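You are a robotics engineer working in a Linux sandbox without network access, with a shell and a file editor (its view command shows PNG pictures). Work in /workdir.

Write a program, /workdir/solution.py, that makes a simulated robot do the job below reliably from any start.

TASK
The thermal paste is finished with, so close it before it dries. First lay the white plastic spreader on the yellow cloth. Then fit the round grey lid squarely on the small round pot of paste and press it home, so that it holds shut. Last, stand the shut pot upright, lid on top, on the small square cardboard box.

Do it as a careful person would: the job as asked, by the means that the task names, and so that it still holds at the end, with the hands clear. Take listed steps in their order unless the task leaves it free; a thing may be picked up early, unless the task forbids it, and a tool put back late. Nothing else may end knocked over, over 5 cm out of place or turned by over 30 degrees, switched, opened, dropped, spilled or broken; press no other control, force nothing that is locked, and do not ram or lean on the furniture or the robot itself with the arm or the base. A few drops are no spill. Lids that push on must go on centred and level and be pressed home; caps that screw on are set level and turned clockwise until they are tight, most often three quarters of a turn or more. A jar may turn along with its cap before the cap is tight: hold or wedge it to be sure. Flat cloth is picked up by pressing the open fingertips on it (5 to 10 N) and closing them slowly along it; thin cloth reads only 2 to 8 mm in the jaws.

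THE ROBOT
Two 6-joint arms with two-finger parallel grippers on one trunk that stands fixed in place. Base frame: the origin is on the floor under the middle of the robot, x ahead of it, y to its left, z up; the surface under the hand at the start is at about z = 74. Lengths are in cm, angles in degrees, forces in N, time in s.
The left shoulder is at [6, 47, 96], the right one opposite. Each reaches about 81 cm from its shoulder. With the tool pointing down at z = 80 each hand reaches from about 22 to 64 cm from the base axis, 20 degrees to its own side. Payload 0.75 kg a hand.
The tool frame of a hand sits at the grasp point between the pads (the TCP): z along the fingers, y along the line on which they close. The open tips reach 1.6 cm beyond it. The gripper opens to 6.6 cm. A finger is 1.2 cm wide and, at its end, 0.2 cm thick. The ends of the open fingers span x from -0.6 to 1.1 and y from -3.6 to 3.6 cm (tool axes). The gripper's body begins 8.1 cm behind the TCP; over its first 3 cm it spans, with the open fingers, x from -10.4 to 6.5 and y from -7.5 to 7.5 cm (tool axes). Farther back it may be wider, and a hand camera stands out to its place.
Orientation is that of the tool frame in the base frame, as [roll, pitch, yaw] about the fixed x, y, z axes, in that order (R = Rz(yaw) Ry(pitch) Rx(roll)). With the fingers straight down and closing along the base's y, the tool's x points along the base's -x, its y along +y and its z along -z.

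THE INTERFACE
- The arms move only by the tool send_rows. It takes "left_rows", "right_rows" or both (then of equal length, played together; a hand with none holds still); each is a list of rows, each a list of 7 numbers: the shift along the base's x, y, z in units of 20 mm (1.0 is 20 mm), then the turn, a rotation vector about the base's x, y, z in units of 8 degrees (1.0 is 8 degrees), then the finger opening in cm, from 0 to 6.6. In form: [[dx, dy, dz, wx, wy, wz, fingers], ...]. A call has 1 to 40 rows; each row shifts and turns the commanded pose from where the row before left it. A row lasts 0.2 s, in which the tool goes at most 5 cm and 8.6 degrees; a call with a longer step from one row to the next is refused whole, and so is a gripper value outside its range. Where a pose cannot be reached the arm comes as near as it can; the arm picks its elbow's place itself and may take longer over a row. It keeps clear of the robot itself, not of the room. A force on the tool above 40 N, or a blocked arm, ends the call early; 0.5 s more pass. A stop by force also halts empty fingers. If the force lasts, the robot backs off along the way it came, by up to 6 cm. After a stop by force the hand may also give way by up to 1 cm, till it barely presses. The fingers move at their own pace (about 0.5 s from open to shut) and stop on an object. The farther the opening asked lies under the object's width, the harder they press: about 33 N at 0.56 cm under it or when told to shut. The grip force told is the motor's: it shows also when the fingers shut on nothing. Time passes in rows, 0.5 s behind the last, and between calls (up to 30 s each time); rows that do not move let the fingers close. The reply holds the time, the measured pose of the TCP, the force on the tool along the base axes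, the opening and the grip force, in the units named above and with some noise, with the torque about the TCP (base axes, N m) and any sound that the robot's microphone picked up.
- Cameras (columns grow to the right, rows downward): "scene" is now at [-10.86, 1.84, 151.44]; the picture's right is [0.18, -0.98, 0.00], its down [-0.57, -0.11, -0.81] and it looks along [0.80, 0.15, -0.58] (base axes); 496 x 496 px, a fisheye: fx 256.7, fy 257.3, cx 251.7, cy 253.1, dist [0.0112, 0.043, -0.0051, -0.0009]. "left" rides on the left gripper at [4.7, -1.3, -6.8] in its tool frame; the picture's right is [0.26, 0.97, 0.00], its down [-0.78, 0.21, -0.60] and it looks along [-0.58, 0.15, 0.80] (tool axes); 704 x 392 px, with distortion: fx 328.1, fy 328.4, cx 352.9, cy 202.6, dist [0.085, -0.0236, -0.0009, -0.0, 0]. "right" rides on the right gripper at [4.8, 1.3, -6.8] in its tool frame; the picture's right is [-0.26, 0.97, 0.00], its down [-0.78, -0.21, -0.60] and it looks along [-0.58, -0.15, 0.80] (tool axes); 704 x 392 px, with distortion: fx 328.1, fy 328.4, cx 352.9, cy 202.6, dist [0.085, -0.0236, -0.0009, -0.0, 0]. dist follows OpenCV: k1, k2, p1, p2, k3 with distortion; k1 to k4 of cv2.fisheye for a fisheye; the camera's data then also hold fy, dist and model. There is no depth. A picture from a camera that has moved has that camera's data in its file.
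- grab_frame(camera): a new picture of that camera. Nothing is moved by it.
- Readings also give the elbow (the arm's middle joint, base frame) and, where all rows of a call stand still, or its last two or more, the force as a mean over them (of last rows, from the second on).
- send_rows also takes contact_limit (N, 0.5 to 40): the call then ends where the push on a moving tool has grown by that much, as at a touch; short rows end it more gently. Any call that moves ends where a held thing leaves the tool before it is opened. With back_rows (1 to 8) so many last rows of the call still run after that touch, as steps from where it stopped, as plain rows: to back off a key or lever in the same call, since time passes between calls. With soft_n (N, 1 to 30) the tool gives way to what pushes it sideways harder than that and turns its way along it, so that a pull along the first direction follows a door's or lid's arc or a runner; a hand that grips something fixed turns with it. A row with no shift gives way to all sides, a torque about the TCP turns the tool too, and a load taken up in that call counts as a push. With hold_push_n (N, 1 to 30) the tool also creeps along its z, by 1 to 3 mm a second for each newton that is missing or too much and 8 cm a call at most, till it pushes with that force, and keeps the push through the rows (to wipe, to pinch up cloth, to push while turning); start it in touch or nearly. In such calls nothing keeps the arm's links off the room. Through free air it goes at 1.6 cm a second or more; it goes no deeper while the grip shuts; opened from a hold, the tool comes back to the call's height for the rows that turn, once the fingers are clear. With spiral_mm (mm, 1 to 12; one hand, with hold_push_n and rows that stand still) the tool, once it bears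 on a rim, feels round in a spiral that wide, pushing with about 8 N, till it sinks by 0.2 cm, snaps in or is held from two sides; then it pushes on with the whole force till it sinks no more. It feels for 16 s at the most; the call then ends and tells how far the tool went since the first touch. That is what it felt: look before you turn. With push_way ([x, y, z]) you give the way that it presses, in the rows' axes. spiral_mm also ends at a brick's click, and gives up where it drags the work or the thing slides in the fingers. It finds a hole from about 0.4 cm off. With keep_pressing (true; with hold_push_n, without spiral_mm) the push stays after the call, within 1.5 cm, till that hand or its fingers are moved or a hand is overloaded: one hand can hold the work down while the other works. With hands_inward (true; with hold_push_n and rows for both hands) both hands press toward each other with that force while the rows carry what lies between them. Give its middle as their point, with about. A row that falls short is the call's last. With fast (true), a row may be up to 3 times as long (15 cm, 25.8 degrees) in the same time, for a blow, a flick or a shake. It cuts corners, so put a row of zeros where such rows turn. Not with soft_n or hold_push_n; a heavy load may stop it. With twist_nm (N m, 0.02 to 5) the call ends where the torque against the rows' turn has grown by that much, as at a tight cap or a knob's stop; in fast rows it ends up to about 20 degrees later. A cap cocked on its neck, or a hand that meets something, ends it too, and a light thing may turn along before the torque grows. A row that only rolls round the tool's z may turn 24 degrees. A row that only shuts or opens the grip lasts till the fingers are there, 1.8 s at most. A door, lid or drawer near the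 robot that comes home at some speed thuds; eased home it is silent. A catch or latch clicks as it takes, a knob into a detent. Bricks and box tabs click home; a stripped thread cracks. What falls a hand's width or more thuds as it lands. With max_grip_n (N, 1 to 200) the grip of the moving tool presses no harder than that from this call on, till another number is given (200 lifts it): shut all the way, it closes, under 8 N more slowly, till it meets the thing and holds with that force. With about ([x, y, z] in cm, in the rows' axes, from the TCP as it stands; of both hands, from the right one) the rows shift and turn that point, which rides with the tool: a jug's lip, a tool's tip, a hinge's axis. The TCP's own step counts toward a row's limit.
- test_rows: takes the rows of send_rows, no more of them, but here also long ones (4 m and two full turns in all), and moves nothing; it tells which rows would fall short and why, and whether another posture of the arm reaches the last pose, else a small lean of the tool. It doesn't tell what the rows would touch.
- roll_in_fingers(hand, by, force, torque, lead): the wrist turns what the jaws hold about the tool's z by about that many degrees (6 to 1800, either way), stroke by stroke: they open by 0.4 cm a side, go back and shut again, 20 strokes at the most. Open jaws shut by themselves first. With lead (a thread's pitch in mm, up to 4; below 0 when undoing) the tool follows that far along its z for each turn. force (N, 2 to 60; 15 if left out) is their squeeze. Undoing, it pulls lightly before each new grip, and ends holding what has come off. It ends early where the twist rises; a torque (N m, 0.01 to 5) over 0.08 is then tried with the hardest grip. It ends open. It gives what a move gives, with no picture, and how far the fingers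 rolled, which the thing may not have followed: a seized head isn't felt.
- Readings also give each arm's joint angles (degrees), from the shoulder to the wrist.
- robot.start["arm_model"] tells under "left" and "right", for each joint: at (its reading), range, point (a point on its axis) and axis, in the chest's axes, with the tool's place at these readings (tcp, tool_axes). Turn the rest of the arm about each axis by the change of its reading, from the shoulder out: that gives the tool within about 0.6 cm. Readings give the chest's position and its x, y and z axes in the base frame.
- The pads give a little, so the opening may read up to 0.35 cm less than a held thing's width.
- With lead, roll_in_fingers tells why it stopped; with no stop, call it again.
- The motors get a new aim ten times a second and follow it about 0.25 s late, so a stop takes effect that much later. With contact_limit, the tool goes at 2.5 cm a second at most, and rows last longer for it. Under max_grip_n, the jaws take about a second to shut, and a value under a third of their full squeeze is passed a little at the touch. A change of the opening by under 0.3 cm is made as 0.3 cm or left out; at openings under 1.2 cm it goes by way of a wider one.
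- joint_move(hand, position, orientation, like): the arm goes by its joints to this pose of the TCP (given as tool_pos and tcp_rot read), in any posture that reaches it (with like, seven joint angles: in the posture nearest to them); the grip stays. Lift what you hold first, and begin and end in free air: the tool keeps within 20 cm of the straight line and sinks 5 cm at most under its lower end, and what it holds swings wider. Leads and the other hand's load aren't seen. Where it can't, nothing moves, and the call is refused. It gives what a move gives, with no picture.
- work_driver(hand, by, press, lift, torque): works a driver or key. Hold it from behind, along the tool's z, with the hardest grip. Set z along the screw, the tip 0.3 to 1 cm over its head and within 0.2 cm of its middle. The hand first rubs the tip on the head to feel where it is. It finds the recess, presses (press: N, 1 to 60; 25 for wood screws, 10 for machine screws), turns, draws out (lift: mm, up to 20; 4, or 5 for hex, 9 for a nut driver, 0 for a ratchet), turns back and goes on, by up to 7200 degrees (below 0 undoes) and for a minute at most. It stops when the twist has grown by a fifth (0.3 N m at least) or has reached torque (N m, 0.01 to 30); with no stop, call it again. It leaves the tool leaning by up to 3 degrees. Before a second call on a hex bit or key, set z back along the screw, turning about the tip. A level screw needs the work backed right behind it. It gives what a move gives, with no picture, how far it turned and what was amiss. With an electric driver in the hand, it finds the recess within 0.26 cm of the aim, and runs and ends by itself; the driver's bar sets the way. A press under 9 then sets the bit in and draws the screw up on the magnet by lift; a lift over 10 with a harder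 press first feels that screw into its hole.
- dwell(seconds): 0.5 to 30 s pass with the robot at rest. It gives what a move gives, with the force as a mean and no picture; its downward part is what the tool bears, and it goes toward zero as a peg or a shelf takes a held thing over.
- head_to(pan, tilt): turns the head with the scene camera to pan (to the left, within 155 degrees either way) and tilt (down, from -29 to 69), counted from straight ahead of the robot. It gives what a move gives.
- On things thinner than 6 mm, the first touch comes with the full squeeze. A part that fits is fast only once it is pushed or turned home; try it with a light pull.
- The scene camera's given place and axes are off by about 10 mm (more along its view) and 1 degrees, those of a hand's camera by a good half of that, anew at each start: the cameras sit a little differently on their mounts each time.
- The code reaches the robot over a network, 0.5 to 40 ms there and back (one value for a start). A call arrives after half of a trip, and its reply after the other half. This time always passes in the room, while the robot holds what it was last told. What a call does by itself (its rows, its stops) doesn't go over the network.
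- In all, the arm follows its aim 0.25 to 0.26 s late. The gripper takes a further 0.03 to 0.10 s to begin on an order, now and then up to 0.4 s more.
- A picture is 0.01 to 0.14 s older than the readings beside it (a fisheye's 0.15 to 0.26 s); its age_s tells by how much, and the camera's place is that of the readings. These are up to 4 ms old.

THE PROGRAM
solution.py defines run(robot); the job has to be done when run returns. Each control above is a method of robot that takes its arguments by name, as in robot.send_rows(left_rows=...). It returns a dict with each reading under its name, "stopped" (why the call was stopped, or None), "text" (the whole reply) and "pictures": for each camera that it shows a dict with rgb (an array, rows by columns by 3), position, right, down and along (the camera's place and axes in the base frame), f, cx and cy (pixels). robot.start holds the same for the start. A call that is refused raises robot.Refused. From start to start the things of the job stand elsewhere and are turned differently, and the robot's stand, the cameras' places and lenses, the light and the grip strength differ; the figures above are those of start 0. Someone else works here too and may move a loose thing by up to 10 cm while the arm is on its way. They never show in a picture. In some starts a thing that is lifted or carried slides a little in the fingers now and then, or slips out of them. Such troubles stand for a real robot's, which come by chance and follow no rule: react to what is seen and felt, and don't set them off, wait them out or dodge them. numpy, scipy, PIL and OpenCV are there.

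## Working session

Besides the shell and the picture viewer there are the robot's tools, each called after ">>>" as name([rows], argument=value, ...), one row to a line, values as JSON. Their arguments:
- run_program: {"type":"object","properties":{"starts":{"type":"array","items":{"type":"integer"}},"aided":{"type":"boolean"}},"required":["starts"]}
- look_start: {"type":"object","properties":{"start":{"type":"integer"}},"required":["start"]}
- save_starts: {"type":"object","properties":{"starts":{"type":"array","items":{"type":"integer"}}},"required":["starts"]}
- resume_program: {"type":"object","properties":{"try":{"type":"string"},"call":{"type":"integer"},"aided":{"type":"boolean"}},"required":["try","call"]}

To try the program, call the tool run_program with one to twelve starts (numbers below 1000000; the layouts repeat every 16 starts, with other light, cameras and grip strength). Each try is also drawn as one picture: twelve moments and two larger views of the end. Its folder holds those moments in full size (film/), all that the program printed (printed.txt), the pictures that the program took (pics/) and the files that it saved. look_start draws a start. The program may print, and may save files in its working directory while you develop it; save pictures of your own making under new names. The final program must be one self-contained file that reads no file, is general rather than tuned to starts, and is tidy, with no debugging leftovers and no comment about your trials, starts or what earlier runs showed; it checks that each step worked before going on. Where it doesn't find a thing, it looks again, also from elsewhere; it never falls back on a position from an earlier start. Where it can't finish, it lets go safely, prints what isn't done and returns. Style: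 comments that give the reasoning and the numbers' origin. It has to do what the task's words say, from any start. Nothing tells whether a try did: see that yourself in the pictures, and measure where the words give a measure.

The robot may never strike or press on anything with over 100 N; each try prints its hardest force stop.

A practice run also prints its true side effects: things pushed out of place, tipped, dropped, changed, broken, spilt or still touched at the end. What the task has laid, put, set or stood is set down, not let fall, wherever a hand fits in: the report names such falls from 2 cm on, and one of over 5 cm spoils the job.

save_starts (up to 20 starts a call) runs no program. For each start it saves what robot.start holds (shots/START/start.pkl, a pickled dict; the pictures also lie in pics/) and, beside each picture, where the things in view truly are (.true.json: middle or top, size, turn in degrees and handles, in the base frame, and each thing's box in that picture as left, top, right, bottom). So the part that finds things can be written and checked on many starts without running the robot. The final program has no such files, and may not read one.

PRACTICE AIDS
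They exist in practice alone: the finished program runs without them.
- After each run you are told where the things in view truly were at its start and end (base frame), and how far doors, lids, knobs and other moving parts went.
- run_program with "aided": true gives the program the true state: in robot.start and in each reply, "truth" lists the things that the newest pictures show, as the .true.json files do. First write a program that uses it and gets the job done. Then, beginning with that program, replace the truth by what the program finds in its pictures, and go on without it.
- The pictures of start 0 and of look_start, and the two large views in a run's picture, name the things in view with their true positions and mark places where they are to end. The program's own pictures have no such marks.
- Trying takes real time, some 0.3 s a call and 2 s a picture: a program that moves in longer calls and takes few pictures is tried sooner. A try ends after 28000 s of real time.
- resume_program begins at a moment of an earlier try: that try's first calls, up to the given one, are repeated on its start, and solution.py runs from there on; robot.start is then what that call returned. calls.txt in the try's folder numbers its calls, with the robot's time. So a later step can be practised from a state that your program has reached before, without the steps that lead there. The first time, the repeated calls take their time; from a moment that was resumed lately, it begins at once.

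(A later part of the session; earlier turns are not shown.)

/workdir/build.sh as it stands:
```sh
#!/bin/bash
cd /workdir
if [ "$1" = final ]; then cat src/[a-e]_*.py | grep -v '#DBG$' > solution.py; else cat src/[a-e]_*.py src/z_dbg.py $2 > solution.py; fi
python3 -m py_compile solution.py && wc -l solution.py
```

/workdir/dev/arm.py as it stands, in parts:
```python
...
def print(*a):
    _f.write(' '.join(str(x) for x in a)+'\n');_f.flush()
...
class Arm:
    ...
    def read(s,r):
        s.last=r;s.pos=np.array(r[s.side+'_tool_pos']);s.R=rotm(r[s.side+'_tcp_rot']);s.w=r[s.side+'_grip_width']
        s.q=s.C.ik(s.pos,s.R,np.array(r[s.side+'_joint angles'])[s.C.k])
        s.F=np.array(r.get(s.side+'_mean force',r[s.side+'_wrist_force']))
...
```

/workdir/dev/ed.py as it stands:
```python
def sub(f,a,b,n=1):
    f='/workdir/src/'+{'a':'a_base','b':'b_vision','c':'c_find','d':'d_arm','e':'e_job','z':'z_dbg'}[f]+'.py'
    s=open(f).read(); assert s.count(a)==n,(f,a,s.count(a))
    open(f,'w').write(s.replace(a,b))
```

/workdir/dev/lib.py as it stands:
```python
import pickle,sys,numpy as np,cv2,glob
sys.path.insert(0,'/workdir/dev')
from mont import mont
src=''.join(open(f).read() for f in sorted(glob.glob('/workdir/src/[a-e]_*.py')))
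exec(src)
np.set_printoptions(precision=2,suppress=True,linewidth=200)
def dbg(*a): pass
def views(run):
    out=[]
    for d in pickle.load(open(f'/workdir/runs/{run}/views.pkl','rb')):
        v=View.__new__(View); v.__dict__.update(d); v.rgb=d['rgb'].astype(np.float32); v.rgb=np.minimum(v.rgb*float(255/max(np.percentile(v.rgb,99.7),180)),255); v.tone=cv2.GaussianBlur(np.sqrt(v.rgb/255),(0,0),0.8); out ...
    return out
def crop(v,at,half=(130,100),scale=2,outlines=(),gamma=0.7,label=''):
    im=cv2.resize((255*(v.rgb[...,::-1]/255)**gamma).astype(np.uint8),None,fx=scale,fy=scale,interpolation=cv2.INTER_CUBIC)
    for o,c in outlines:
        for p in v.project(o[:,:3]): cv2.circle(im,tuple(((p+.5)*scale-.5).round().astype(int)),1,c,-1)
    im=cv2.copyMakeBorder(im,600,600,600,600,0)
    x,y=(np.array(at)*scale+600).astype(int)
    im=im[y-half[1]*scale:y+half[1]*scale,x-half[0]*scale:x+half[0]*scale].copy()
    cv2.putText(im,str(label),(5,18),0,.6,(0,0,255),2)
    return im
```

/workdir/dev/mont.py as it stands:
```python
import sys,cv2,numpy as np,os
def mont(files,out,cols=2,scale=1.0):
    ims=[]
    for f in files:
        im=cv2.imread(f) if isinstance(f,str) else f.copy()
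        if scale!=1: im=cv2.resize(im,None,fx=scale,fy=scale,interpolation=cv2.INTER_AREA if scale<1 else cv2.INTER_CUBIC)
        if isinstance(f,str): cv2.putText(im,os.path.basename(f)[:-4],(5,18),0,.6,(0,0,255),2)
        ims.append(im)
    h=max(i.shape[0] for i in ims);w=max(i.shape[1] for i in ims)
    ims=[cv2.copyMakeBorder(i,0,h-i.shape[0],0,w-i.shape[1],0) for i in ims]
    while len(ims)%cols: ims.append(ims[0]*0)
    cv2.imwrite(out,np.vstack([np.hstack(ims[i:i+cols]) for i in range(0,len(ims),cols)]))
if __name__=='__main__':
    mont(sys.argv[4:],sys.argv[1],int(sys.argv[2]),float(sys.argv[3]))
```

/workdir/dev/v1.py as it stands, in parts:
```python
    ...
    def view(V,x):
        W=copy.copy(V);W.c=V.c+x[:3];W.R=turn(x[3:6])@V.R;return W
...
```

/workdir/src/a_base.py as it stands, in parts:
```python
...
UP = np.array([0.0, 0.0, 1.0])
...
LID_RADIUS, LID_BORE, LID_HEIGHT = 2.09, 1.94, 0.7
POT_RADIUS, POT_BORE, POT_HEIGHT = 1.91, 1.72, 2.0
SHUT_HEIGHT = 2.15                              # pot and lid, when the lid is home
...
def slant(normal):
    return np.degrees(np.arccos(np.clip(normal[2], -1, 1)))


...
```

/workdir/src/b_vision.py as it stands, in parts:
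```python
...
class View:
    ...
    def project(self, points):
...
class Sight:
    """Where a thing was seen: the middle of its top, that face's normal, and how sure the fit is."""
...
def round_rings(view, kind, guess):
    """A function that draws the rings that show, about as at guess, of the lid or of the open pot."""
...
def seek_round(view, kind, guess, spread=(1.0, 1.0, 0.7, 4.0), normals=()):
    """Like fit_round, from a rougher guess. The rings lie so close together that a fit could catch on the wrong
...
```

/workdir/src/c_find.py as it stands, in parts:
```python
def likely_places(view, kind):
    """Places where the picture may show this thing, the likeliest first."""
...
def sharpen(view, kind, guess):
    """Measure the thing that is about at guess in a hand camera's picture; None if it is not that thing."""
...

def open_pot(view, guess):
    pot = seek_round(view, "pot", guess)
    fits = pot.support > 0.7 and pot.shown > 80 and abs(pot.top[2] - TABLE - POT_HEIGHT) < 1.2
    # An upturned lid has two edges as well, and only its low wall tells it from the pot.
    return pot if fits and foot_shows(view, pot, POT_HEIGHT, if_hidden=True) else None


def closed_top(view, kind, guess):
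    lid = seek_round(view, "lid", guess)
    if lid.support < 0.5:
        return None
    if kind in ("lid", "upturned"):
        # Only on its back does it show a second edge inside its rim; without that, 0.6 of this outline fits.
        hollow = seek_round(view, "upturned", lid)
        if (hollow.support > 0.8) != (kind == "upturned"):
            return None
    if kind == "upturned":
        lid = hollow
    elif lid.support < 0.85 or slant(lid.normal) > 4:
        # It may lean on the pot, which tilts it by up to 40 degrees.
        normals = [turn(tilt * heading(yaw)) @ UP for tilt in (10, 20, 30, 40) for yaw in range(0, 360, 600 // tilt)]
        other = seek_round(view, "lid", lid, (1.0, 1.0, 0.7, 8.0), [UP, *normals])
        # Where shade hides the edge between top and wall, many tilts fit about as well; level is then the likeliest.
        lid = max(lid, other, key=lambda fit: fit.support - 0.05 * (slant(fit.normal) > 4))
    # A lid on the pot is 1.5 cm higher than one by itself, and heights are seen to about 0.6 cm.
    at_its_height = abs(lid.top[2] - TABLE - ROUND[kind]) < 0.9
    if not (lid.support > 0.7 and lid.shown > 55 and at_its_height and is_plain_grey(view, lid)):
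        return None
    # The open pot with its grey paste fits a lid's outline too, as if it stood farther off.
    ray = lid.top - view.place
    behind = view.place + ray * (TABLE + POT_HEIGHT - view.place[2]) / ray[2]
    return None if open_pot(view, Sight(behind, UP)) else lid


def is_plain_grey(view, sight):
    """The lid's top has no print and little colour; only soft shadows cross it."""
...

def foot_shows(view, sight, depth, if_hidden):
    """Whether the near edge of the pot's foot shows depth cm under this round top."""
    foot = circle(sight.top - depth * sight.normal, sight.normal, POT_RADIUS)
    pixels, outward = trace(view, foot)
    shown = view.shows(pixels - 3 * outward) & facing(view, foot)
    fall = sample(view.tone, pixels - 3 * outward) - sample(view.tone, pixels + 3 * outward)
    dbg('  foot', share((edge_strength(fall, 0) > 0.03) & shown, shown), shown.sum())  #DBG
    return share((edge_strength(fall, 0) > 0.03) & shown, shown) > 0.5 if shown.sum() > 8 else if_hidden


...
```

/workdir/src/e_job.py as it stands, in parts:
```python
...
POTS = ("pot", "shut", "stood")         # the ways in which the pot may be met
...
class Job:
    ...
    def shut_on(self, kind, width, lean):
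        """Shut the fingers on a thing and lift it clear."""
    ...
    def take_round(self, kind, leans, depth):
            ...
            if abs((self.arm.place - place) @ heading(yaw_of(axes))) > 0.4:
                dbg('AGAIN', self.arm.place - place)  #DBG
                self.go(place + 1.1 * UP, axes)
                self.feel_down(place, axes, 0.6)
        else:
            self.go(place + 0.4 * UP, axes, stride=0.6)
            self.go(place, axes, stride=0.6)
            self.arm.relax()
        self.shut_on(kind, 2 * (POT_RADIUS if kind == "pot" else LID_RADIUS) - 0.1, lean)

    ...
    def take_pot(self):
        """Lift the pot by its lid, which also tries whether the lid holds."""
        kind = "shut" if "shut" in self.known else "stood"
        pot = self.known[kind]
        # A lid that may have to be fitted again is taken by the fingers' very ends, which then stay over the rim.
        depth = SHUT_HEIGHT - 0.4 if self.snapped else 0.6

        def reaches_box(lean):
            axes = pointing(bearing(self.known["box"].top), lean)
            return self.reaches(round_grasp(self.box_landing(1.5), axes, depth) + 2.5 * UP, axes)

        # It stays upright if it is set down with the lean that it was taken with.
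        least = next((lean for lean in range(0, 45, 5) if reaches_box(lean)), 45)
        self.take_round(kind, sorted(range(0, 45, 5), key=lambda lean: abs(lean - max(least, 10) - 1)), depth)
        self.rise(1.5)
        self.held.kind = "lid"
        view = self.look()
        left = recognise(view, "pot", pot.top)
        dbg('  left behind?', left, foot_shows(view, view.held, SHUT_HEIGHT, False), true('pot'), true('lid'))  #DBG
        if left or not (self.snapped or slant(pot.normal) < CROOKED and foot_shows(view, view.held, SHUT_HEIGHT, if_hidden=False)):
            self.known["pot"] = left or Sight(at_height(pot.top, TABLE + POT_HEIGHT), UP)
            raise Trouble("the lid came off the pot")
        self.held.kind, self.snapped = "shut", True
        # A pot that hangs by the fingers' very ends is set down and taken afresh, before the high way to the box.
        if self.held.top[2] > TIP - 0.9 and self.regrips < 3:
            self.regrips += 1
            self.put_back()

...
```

>>> run_program(starts=[3,4,5,13,15,6], aided=true)

```text
start 3: the program ran to its end; ended at 171 s after 138 calls; force stops 0; side effects: paste lid is still touched; picture: runs/040_start3/film.png
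truly, at the start (base frame, cm): paste spreader middle [34.7, -21.6, 74.2], turned 116.0 degrees; yellow lint-free cloth middle [40.5, -1.3, 74.1], its own corners [[32.3, -9.6, 74.1], [47.7, -9.5, 74.1], [48.2, 6.0, 74.1], [32.8, 5.9, 74.1]], 100% lying open; pot of thermal paste middle [44.9, -25.5, 74.9], turned 103.0 degrees; boxed cooler middle [57.6, -31.4, 78.5], turned 64.0 degrees; lid of the paste pot middle [46.0, -34.0, 74.3], turned 0.0 degrees; network card middle [57.2, -54.9, 75.1], turned 0.0 degrees; yellow-tagged hard disk middle [58.8, 2.5, 75.3], turned 90.0 degrees; usb stick middle [66.0, -18.0, 74.4], turned 0.0 degrees; white-tagged hard disk middle [58.8, 14.5, 75.3], turned 90.0 degrees
truly, at the end (base frame, cm): paste spreader middle [42.2, -0.8, 74.4], turned 54.0 degrees; yellow lint-free cloth middle [40.1, -1.1, 74.1], its own corners [[32.3, -9.7, 74.1], [47.6, -8.7, 74.1], [47.5, 6.5, 74.1], [32.1, 5.8, 74.1]], 100% lying open; pot of thermal paste middle [44.9, -25.5, 74.9], turned 103.0 degrees; boxed cooler middle [57.6, -31.4, 78.5], turned 64.0 degrees; lid of the paste pot middle [36.0, -20.2, 76.3], turned -19.0 degrees; yellow-tagged hard disk middle [58.8, 2.5, 75.3], turned 90.0 degrees; network card middle [57.2, -54.9, 75.1], turned 0.0 degrees; white-tagged hard disk middle [58.8, 14.5, 75.3], turned 90.0 degrees; case screw middle [56.0, 47.1, 74.8], turned 17.0 degrees; screw dish middle [56.0, 48.0, 74.9], turned 0.0 degrees
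truly, parts that move: bottle of cleaning alcohol trigger turns from 0 (shut) to 20 (open) degrees: -0 at the start, -0 to -0 on the way, -0 at the end

start 4: the program ran to its end; ended at 176 s after 147 calls; force stops 0; side effects: paste lid is still touched; picture: runs/040_start4/film.png
truly, at the start (base frame, cm): paste spreader middle [28.0, -18.4, 74.2], turned -137.0 degrees; yellow lint-free cloth middle [30.5, 3.7, 74.1], its own corners [[22.3, -4.6, 74.1], [37.7, -4.5, 74.1], [38.2, 11.0, 74.1], [22.8, 10.9, 74.1]], 100% lying open; pot of thermal paste middle [35.9, -20.5, 74.9], turned 50.0 degrees; boxed cooler middle [50.0, -28.6, 78.5], turned -29.0 degrees; lid of the paste pot middle [36.0, -29.0, 74.3], turned 0.0 degrees; network card middle [47.2, -49.9, 75.1], turned 0.0 degrees; yellow-tagged hard disk middle [48.8, 7.5, 75.3], turned 90.0 degrees; usb stick middle [56.0, -13.0, 74.4], turned 0.0 degrees; white-tagged hard disk middle [48.8, 19.5, 75.3], turned 90.0 degrees; dusting brush middle [61.0, -51.7, 74.6], turned 90.0 degrees; bottle of cleaning alcohol trigger middle [60.9, 28.0, 92.0], turned to -0.0 degrees (shut 0.0, open 20.0)
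truly, at the end (base frame, cm): paste spreader middle [29.7, 4.6, 74.4], turned -116.0 degrees; yellow lint-free cloth middle [29.9, 3.8, 74.1], its own corners [[21.9, -4.6, 74.1], [37.3, -4.1, 74.1], [37.4, 11.2, 74.1], [22.1, 10.9, 74.1]], 100% lying open; pot of thermal paste middle [35.9, -20.5, 74.9], turned 50.0 degrees; boxed cooler middle [50.0, -28.6, 78.5], turned -29.0 degrees; lid of the paste pot middle [28.9, -17.1, 76.3], turned -135.0 degrees; usb stick middle [56.0, -13.0, 74.4], turned 0.0 degrees; yellow-tagged hard disk middle [48.8, 7.5, 75.3], turned 90.0 degrees; bottle of cleaning alcohol trigger middle [60.9, 28.0, 92.0], turned to -0.0 degrees (shut 0.0, open 20.0); case screw middle [44.0, 51.9, 74.8], turned 0.0 degrees; network card middle [47.2, -49.9, 75.1], turned 0.0 degrees; case screw middle [44.0, 54.2, 74.8], turned 51.0 degrees; case screw middle [46.0, 52.1, 74.8], turned 17.0 degrees; screw dish middle [46.0, 53.0, 74.9], turned 0.0 degrees; case screw middle [46.0, 54.0, 74.8], turned 68.0 degrees; case screw middle [48.0, 51.9, 74.8], turned 34.0 degrees; case screw middle [48.0, 54.2, 74.8], turned 85.0 degrees
truly, parts that move: bottle of cleaning alcohol trigger turns from 0 (shut) to 20 (open) degrees: -0 at the start, -0 to -0 on the way, -0 at the end

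start 5: the program ran to its end; ended at 287 s after 229 calls; force stops 0; side effects: paste lid is still touched; picture: runs/040_start5/film.png
truly, at the start (base frame, cm): paste spreader middle [40.0, -12.8, 74.2], turned 13.0 degrees; yellow lint-free cloth middle [35.5, 3.7, 74.1], its own corners [[27.3, -4.6, 74.1], [42.7, -4.5, 74.1], [43.2, 11.0, 74.1], [27.8, 10.9, 74.1]], 100% lying open; pot of thermal paste middle [33.3, -20.6, 74.9], turned -12.0 degrees; boxed cooler middle [67.1, -29.2, 78.5], turned -26.0 degrees; lid of the paste pot middle [41.0, -29.0, 74.3], turned 0.0 degrees; network card middle [52.2, -49.9, 75.1], turned 0.0 degrees; usb stick middle [61.0, -13.0, 74.4], turned 0.0 degrees; yellow-tagged hard disk middle [53.8, 7.5, 75.3], turned 90.0 degrees; dusting brush middle [66.0, -51.7, 74.6], turned 90.0 degrees; white-tagged hard disk middle [53.8, 19.5, 75.3], turned 90.0 degrees; eight gigabyte memory module middle [50.0, -65.0, 74.4], turned 0.0 degrees
truly, at the end (base frame, cm): paste spreader middle [37.1, 4.9, 74.4], turned 63.0 degrees; yellow lint-free cloth middle [35.6, 3.8, 74.1], its own corners [[27.4, -4.5, 74.1], [42.8, -4.2, 74.1], [43.2, 11.1, 74.1], [27.9, 11.0, 74.1]], 100% lying open; pot of thermal paste middle [33.3, -20.6, 74.9], turned -12.0 degrees; boxed cooler middle [67.1, -29.2, 78.5], turned -26.0 degrees; lid of the paste pot middle [41.9, -29.0, 76.4], turned 58.0 degrees; network card middle [52.2, -49.9, 75.1], turned 0.0 degrees; usb stick middle [61.0, -13.0, 74.4], turned 0.0 degrees; dusting brush middle [66.0, -51.7, 74.6], turned 90.0 degrees; eight gigabyte memory module middle [50.0, -65.0, 74.4], turned 0.0 degrees; yellow-tagged hard disk middle [53.8, 7.5, 75.3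], turned 90.0 degrees; screw dish middle [51.0, 53.0, 74.9], turned 0.0 degrees; bottle of cleaning alcohol trigger middle [65.9, 28.0, 92.0], turned to -0.0 degrees (shut 0.0, open 20.0); white-tagged hard disk middle [53.8, 19.5, 75.3], turned 90.0 degrees
truly, parts that move: bottle of cleaning alcohol trigger turns from 0 (shut) to 20 (open) degrees: -0 at the start, -0 to -0 on the way, -0 at the end; monitor power button slides from 0 (shut) to 2 (open) mm: -0 at the start, -0 to -0 on the way, -0 at the end; dock erase button slides from 0 (shut) to 2 (open) mm: -0 at the start, -0 to -0 on the way, -0 at the end; dock test button slides from 0 (shut) to 2 (open) mm: -0 at the start, -0 to -0 on the way, -0 at the end
Trying again, since the lid is not where it was.
Trying again, since the lid is not where it was.
Trying again, since the lid is not where it was.
Trying again, since the lid is not where it was.
Trying again, since the lid is not where it was.

start 13: the program ran to its end; ended at 170 s after 135 calls; force stops 0; side effects: paste lid is still touched; picture: runs/040_start13/film.png
truly, at the start (base frame, cm): paste spreader middle [38.2, -21.4, 74.2], turned 164.0 degrees; yellow lint-free cloth middle [40.5, 3.7, 74.1], its own corners [[32.3, -4.6, 74.1], [47.7, -4.5, 74.1], [48.2, 11.0, 74.1], [32.8, 10.9, 74.1]], 100% lying open; pot of thermal paste middle [47.9, -16.5, 74.9], turned 176.0 degrees; boxed cooler middle [65.5, -29.3, 78.5], turned -117.0 degrees; lid of the paste pot middle [46.0, -29.0, 74.3], turned 0.0 degrees; yellow-tagged hard disk middle [58.8, 7.5, 75.3], turned 90.0 degrees; network card middle [57.2, -49.9, 75.1], turned 0.0 degrees; white-tagged hard disk middle [58.8, 19.5, 75.3], turned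 90.0 degrees; usb stick middle [66.0, -13.0, 74.4], turned 0.0 degrees; dusting brush middle [71.0, -51.7, 74.6], turned 90.0 degrees; eight gigabyte memory module middle [55.0, -65.0, 74.4], turned 0.0 degrees
truly, at the end (base frame, cm): paste spreader middle [38.4, 2.5, 74.4], turned -123.0 degrees; yellow lint-free cloth middle [40.7, 3.9, 74.1], its own corners [[32.4, -4.2, 74.1], [47.8, -4.2, 74.1], [48.4, 11.2, 74.1], [33.0, 11.2, 74.1]], 100% lying open; pot of thermal paste middle [47.9, -16.5, 74.9], turned 176.0 degrees; boxed cooler middle [65.5, -29.3, 78.5], turned -117.0 degrees; lid of the paste pot middle [45.4, -27.6, 76.5], turned 143.0 degrees; usb stick middle [66.0, -13.0, 74.4], turned 0.0 degrees; network card middle [57.2, -49.9, 75.1], turned 0.0 degrees; dusting brush middle [71.0, -51.7, 74.6], turned 90.0 degrees; yellow-tagged hard disk middle [58.8, 7.5, 75.3], turned 90.0 degrees; eight gigabyte memory module middle [55.0, -65.0, 74.4], turned 0.0 degrees; case screw middle [54.0, 51.9, 74.8], turned 0.0 degrees; case screw middle [54.0, 54.2, 74.8], turned 51.0 degrees; case screw middle [56.0, 52.1, 74.8], turned 17.0 degrees; screw dish middle [56.0, 53.0, 74.9], turned 0.0 degrees; case screw middle [56.0, 54.0, 74.8], turned 68.0 degrees
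truly, parts that move: bottle of cleaning alcohol trigger turns from 0 (shut) to 20 (open) degrees: -0 at the start, -0 to -0 on the way, -0 at the end; monitor power button slides from 0 (shut) to 2 (open) mm: -0 at the start, -0 to -0 on the way, -0 at the end

start 15: the program ran to its end; ended at 172 s after 132 calls; force stops 0; side effects: paste lid is still touched; picture: runs/040_start15/film.png
truly, at the start (base frame, cm): paste spreader middle [29.7, -20.0, 74.2], turned -179.0 degrees; yellow lint-free cloth middle [30.5, 3.7, 74.1], its own corners [[22.3, -4.6, 74.1], [37.7, -4.5, 74.1], [38.2, 11.0, 74.1], [22.8, 10.9, 74.1]], 100% lying open; pot of thermal paste middle [27.2, -12.6, 74.9], turned -148.0 degrees; boxed cooler middle [62.9, -27.7, 78.5], turned 90.0 degrees; yellow-tagged hard disk middle [48.8, 7.5, 75.3], turned 90.0 degrees; white-tagged hard disk middle [48.8, 19.5, 75.3], turned 90.0 degrees; lid of the paste pot middle [36.0, -29.0, 74.3], turned 0.0 degrees; bottle of cleaning alcohol trigger middle [60.9, 28.0, 92.0], turned to -0.0 degrees (shut 0.0, open 20.0); network card middle [47.2, -49.9, 75.1], turned 0.0 degrees; usb stick middle [56.0, -13.0, 74.4], turned 0.0 degrees; dusting brush middle [61.0, -51.7, 74.6], turned 90.0 degrees; bottle of cleaning alcohol middle [64.0, 28.0, 85.2], turned 0.0 degrees; eight gigabyte memory module middle [45.0, -65.0, 74.4], turned 0.0 degrees; dock erase button middle [73.8, 12.0, 80.1], slid to -0.0 (shut 0.0, open 0.2); monitor power button middle [82.2, -38.0, 85.4], slid to -0.0 (shut 0.0, open 0.2)
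truly, at the end (base frame, cm): paste spreader middle [29.3, 2.9, 74.4], turned -114.0 degrees; yellow lint-free cloth middle [29.9, 3.9, 74.1], its own corners [[21.7, -4.3, 74.1], [37.1, -4.2, 74.1], [37.6, 11.2, 74.1], [22.2, 11.1, 74.1]], 100% lying open; pot of thermal paste middle [27.2, -12.6, 74.9], turned -148.0 degrees; boxed cooler middle [62.9, -27.7, 78.5], turned 90.0 degrees; lid of the paste pot middle [36.5, -29.5, 76.5], turned 3.0 degrees; network card middle [47.2, -49.9, 75.1], turned 0.0 degrees; usb stick middle [56.0, -13.0, 74.4], turned 0.0 degrees; dusting brush middle [61.0, -51.7, 74.6], turned 90.0 degrees; eight gigabyte memory module middle [45.0, -65.0, 74.4], turned 0.0 degrees; bottle of cleaning alcohol trigger middle [60.9, 28.0, 92.0], turned to -0.0 degrees (shut 0.0, open 20.0); case screw middle [44.0, 51.9, 74.8], turned 0.0 degrees; case screw middle [44.0, 54.2, 74.8], turned 51.0 degrees; case screw middle [46.0, 52.1, 74.8], turned 17.0 degrees; screw dish middle [46.0, 53.0, 74.9], turned 0.0 degrees; yellow-tagged hard disk middle [48.8, 7.5, 75.3], turned 90.0 degrees; case screw middle [46.0, 54.0, 74.8], turned 68.0 degrees
truly, parts that move: bottle of cleaning alcohol trigger turns from 0 (shut) to 20 (open) degrees: -0 at the start, -0 to -0 on the way, -0 at the end; dock erase button slides from 0 (shut) to 2 (open) mm: -0 at the start, -0 to -0 on the way, -0 at the end; monitor power button slides from 0 (shut) to 2 (open) mm: -0 at the start, -0 to -0 on the way, -0 at the end

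start 6: the program ran to its end; ended at 177 s after 140 calls; force stops 0; side effects: paste lid is still touched; picture: runs/040_start6/film.png
truly, at the start (base frame, cm): paste spreader middle [38.3, -10.6, 74.2], turned 172.0 degrees; yellow lint-free cloth middle [35.5, 3.7, 74.1], its own corners [[27.3, -4.6, 74.1], [42.7, -4.5, 74.1], [43.2, 11.0, 74.1], [27.8, 10.9, 74.1]], 100% lying open; pot of thermal paste middle [32.9, -16.3, 74.9], turned 39.0 degrees; boxed cooler middle [53.7, -23.7, 78.5], turned 18.0 degrees; lid of the paste pot middle [41.0, -29.0, 74.3], turned 0.0 degrees; yellow-tagged hard disk middle [53.8, 7.5, 75.3], turned 90.0 degrees; white-tagged hard disk middle [53.8, 19.5, 75.3], turned 90.0 degrees; network card middle [52.2, -49.9, 75.1], turned 0.0 degrees; dusting brush middle [66.0, -51.7, 74.6], turned 90.0 degrees; usb stick middle [61.0, -13.0, 74.4], turned 0.0 degrees; eight gigabyte memory module middle [50.0, -65.0, 74.4], turned 0.0 degrees; bottle of cleaning alcohol middle [69.0, 28.0, 85.2], turned 0.0 degrees; green antistatic mat top [61.0, -53.0, 74.2], turned 0.0 degrees
truly, at the end (base frame, cm): paste spreader middle [35.7, 4.3, 74.4], turned -116.0 degrees; yellow lint-free cloth middle [35.4, 3.8, 74.1], its own corners [[27.3, -4.6, 74.1], [42.8, -4.2, 74.1], [43.0, 11.3, 74.1], [27.6, 10.9, 74.1]], 100% lying open; pot of thermal paste middle [27.1, -9.2, 74.9], turned 38.0 degrees; boxed cooler middle [53.7, -23.7, 78.5], turned 18.0 degrees; lid of the paste pot middle [42.0, -29.4, 76.5], turned 4.0 degrees; network card middle [52.2, -49.9, 75.1], turned 0.0 degrees; usb stick middle [61.0, -13.0, 74.4], turned 0.0 degrees; dusting brush middle [66.0, -51.7, 74.6], turned 90.0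 degrees; eight gigabyte memory module middle [50.0, -65.0, 74.4], turned 0.0 degrees; yellow-tagged hard disk middle [53.8, 7.5, 75.3], turned 90.0 degrees; case screw middle [49.0, 51.9, 74.8], turned 0.0 degrees; case screw middle [49.0, 54.2, 74.8], turned 51.0 degrees; case screw middle [51.0, 52.1, 74.8], turned 17.0 degrees; screw dish middle [51.0, 53.0, 74.9], turned 0.0 degrees; bottle of cleaning alcohol trigger middle [65.9, 28.0, 92.0], turned to -0.0 degrees (shut 0.0, open 20.0); case screw middle [51.0, 54.0, 74.8], turned 68.0 degrees
truly, parts that move: bottle of cleaning alcohol trigger turns from 0 (shut) to 20 (open) degrees: -0 at the start, -0 to -0 on the way, -0 at the end
```

```bash
cd /workdir && for d in runs/040_*; do echo "## $d"; grep -h "TROUBLE\|swung\|drawn\|turned T\|STOP\|SHORT\|AGAIN\|Error\|final\|  no " $d/dbg.txt | cut -c1-150 | head -14; done
```

```text
## runs/040_start13
   92 swung Tlid[50.5, -31.3, 76.8]70
   98 drawn [3.73 1.33 8.26] Tlid[46.4, -28.5, 75.7]137
  102 turned Tlid[45.7, -28.3, 74.3]180
  137 swung Tlid[43.3, -22.7, 76.2]113
  143 drawn [-16.64   3.13  12.19] Tlid[45.1, -27.8, 75.1]20
  147 turned Tlid[45.1, -27.6, 74.3]0
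  170 final Tlid[45.4, -27.6, 76.5]1
## runs/040_start15
   95 swung Tlid[31.6, -31.8, 76.3]67
  100 drawn [-21.38 -11.23  18.24] Tlid[36.0, -29.4, 75.2]158
  105 turned Tlid[36.1, -29.3, 74.3]180
  138 swung Tlid[31.4, -32.4, 76.7]111
  144 drawn [-22.23 -11.77  19.88] Tlid[36.5, -29.6, 75.3]26
  149 turned Tlid[36.5, -29.6, 74.3]0
  172 final Tlid[36.5, -29.5, 76.5]1
## runs/040_start3
   95 swung Tlid[33.3, -26.0, 77.3]69
  101 drawn [-12.78 -15.26   5.67] Tlid[35.2, -20.9, 75.4]148
  105 turned Tlid[35.4, -20.7, 74.3]180
  137 swung Tlid[31.7, -24.1, 77.2]109
  142 drawn [-16.8  -14.51   7.6 ] Tlid[35.8, -20.5, 75.7]42
  147 turned Tlid[36.0, -20.0, 74.3]0
  171 final Tlid[36.0, -20.2, 76.3]0
## runs/040_start4
   98 swung Tlid[27.3, -22.9, 77.2]71
  103 drawn [ -8.2  -16.55   6.9 ] Tlid[28.3, -17.8, 75.3]152
  144 swung Tlid[28.3, -22.4, 77.1]114
  150 drawn [ -6.69 -15.7    5.96] Tlid[28.6, -17.1, 75.5]33
  154 turned Tlid[28.8, -17.0, 74.3]0
  176 final Tlid[28.9, -17.1, 76.3]0
## runs/040_start5
  100 swung Tlid[36.3, -31.6, 77.4]72
  106 drawn [-15.93 -10.19   7.77] Tlid[41.3, -28.9, 75.4]149
  110 turned Tlid[41.6, -28.8, 74.3]180
  122   check failed upturned Tupturned[41.6, -28.8, 74.3]180
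  122 TROUBLE the lid is not where it was
  139   check failed upturned Tupturned[41.6, -28.8, 74.3]180
  139 TROUBLE the lid is not where it was
  160   check failed upturned Tupturned[41.6, -28.8, 74.3]180
  160 TROUBLE the lid is not where it was
  180 TROUBLE the lid is not where it was
  204   check failed upturned Tupturned[41.6, -28.8, 74.3]180
  204 TROUBLE the lid is not where it was
  245 swung Tlid[37.0, -31.4, 77.1]110
  251 drawn [-17.78  -9.15   4.89] Tlid[41.9, -28.8, 75.4]32
## runs/040_start6
   97 swung Tlid[45.7, -31.9, 76.8]69
  103 drawn [ 2.63 -0.2   6.59] Tlid[41.3, -29.0, 75.4]149
  107 turned Tlid[41.0, -28.9, 74.3]180
  144 swung Tlid[46.0, -31.8, 76.8]109
  149 drawn [2.87 0.8  5.95] Tlid[41.6, -29.0, 75.5]35
  154 turned Tlid[41.8, -29.2, 74.3]0
  177 final Tlid[42.0, -29.4, 76.5]2
```

```bash
cd /workdir && grep -n "choose\|saw up\|check failed" runs/040_start5/dbg.txt | sed -n 6,30p | cut -c1-150; cat > dev/f7.py <<'EOF'
exec(open('/workdir/dev/lib.py').read())
import re
ims=[]
for run in sys.argv[1:]:
    vs=views(run); k=None
    for l in open(f'/workdir/runs/{run}/dbg.txt'):
        m=re.search(r'pic (\d+)',l)
        if m: k=int(m.group(1))
        m=re.search(r'check failed (\w+) T\w+\[([^\]]*)\]',l)
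        if m:
            kind=m.group(1); v=vs[k]; c=np.array(eval(m.group(2)))+[0,0,.35]
            for g in [Sight(c,UP)]+[g for g in likely_places(v,kind) if np.linalg.norm(g.top-c)<4][:1]:
                lid=seek_round(v,'lid',g); h=seek_round(v,'upturned',lid)
                print(run,k,g.top,'lid',lid.top,round(lid.support,2),lid.shown,'slant',round(slant(lid.normal)),'hollow',h.top,round(h.support,2),round(slant(h.normal)),is_plain_grey(v,h), sharpen(v,kind,g) is not None)
            ims.append(crop(v,v.project(c),half=(200,130),scale=1,outlines=[(round_rings(v,'upturned',h)(h.top,h.normal)[::3],(0,0,255))]))
cv2.imwrite('/tmp/m.png',np.hstack(ims))
EOF
python3 dev/f7.py 040_start5
```

```text
74:  117   saw upturned [ 41.79 -28.45  74.95] yaw 0 slant 0.0 s 0.95 tilt [-1.55  1.54 -0.01] Tupturned[41.6, -28.8, 74.3]180
75:  117 choose [ 41.75 -29.19  75.66] [ 26.62 -27.86  84.44] (35,) room 1.50
78:  122   check failed upturned Tupturned[41.6, -28.8, 74.3]180
89:  134   saw upturned [ 41.79 -28.45  74.95] yaw 0 slant 0.0 s 0.92 tilt [-1.46  1.71 -0.01] Tupturned[41.6, -28.8, 74.3]180
90:  134 choose [ 41.76 -29.19  75.66] [ 26.62 -27.86  84.44] (35,) room 1.50
94:  139   check failed upturned Tupturned[41.6, -28.8, 74.3]180
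105:  151   saw upturned [ 41.73 -28.47  74.91] yaw 0 slant 0.0 s 0.90 tilt [-1.53  2.02 -0.  ] Tupturned[41.6, -28.8, 74.3]180
106:  151 choose [ 41.1  -28.07  75.62] [ -9.95 -34.04 -31.56] (35,) room 1.50
108:  158   saw upturned [ 40.93 -28.31  74.64] yaw 0 slant 0.0 s 0.86 tilt [-2.6  -0.35 -0.06] Tupturned[41.6, -28.8, 74.3]180
110:  160   check failed upturned Tupturned[41.6, -28.8, 74.3]180
122:  173 choose [ 42.05 -29.15  74.95] [ 18.98 -19.96  85.62] (25,) room 1.50
125:  180   check failed lid Tlid[41.6, -28.8, 74.3]180
136:  197   saw upturned [ 41.7  -28.42  74.85] yaw 0 slant 0.0 s 0.91 tilt [-1.42  2.24 -0.01] Tupturned[41.6, -28.8, 74.3]180
137:  197 choose [ 41.36 -27.76  75.56] [-19.07 -31.42 -60.47] (35,) room 1.50
142:  204   check failed upturned Tupturned[41.6, -28.8, 74.3]180
153:  218   saw upturned [ 41.73 -28.43  74.87] yaw 0 slant 0.0 s 0.88 tilt [-1.31  2.1  -0.  ] Tupturned[41.6, -28.8, 74.3]180
154:  218 choose [ 42.35 -28.83  75.58] [ 44.64 -13.02 141.57] (35,) room 1.50
157:  224   saw upturned [ 41.25 -28.52  74.59] yaw 0 slant 0.0 s 0.85 tilt [0.05 1.31 0.01] Tupturned[41.6, -28.8, 74.3]180
159:  226   saw upturned [ 41.18 -28.57  74.62] yaw 0 slant 0.0 s 0.87 tilt [0.22 1.57 0.01] Tupturned[41.6, -28.8, 74.3]180
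169:  238 choose [ 43.33 -27.59  75.57] [-8.39 34.32 26.6 ] (array([ 38.01, -30.36,  77.97]),) room 1.50
182:  262 choose [ 41.8  -28.69  75.89] [  3.54 -14.72  26.93] (15,) room 1.50
040_start5 15 [ 41.6  -28.8   74.65] lid [ 41.37 -29.24  74.63] 0.93 72 slant 3 hollow [ 41.37 -29.24  74.62] 0.94 3 True False
040_start5 15 [ 41.33 -29.67  74.7 ] lid [ 41.5  -28.89  74.32] 0.79 75 slant 2 hollow [ 41.37 -29.23  74.62] 0.95 3 True False
040_start5 19 [ 41.6  -28.8   74.65] lid [ 41.31 -29.37  74.68] 0.66 80 slant 1 hollow [ 41.45 -28.93  74.33] 0.67 2 True False
040_start5 19 [ 41.5  -29.33  74.7 ] lid [ 41.35 -29.22  74.62] 0.93 84 slant 3 hollow [ 41.35 -29.22  74.61] 0.92 3 True False
040_start5 24 [ 41.6  -28.8   74.65] lid [ 41.43 -28.77  73.71] 0.47 99 slant 1 hollow [ 41.13 -28.54  74.43] 0.38 1 True False
040_start5 24 [ 40.67 -28.17  74.7 ] lid [ 41.02 -28.4   74.67] 0.53 99 slant 1 hollow [ 40.97 -28.32  74.67] 0.75 0 True False
040_start5 28 [ 41.6  -28.8   74.65] lid [ 41.47 -28.5   74.28] 0.93 59 slant 2 hollow [ 41.42 -28.92  74.81] 0.97 2 True False
040_start5 28 [ 41.5 -29.   74.7] lid [ 41.47 -28.5   74.28] 0.95 59 slant 2 hollow [ 41.42 -28.93  74.81] 0.97 2 True False
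040_start5 32 [ 41.6  -28.8   74.65] lid [ 41.   -28.61  74.3 ] 0.53 100 slant 1 hollow [ 41.05 -28.41  74.55] 0.85 2 True False
040_start5 32 [ 41.  -28.   74.7] lid [ 41.05 -28.41  74.56] 0.93 100 slant 1 hollow [ 41.05 -28.4   74.56] 0.85 2 True False
```

View /tmp/m.png

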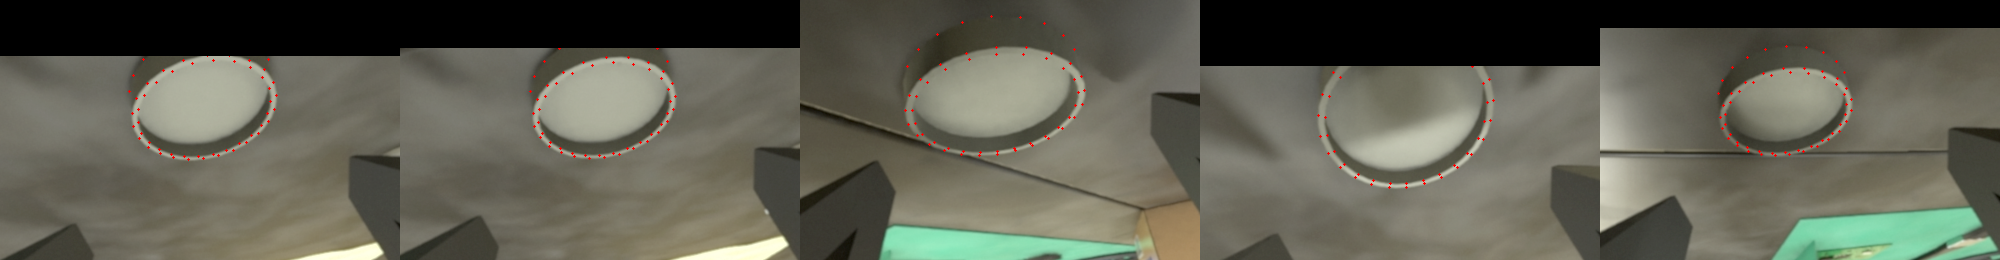

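```bash
cd /workdir && for k in lid shut pot upturned; do echo -n "$k: "; grep -h " gripped $k " runs/03[0-9]_*/dbg.txt runs/04*/dbg.txt | awk '{print $4}' | sort -n | awk '{a[NR]=$1} END{print NR, a[1], a[2], a[3], a[int(NR/2)+1], a[NR]}'; done; cat > /tmp/e9.py <<'EOF'
import sys,re; sys.path.insert(0,'/workdir/dev')
from ed import sub
sub('c', """    return None if open_pot(view, Sight(behind, UP)) else lid
""", """    return None if open_pot(view, Sight(behind, UP), foot_may_hide=kind != "upturned") else lid
""")
sub('c', "def open_pot(view, guess):", "def open_pot(view, guess, foot_may_hide=True):")
sub('c', "foot_shows(view, pot, POT_HEIGHT, if_hidden=True)", "foot_shows(view, pot, POT_HEIGHT, foot_may_hide)")
sub('c', "def foot_shows(view, sight, depth, if_hidden):", "def foot_shows(view, sight, depth, may_hide=False):")
sub('c', "if shown.sum() > 8 else if_hidden", "if shown.sum() > 8 else may_hide")
sub('e', "foot_shows(view, view.held, SHUT_HEIGHT, if_hidden=False)", "foot_shows(view, view.held, SHUT_HEIGHT)")
sub('e', "self.shut_on(kind, 2 * (POT_RADIUS if kind == \"pot\" else LID_RADIUS) - 0.1, lean)", "self.shut_on(kind, 2 * (POT_RADIUS if kind == \"pot\" else LID_RADIUS) - 0.1 * (kind in POTS), lean)")
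EOF
python3 /tmp/e9.py; python3 dev/f7.py 040_start5 | awk '{print $NF}' | tr '\n' ' '; ./build.sh dev
```

```text
lid: 55 0.00 3.98 4.09 4.12 4.21
shut: 14 3.92 3.92 3.94 4.00 4.21
pot: 2 3.64 3.66  3.66 3.66
upturned: 9 4.08 4.08 4.10 4.10 4.11
True True False True False False False False True True 1547 solution.py
```

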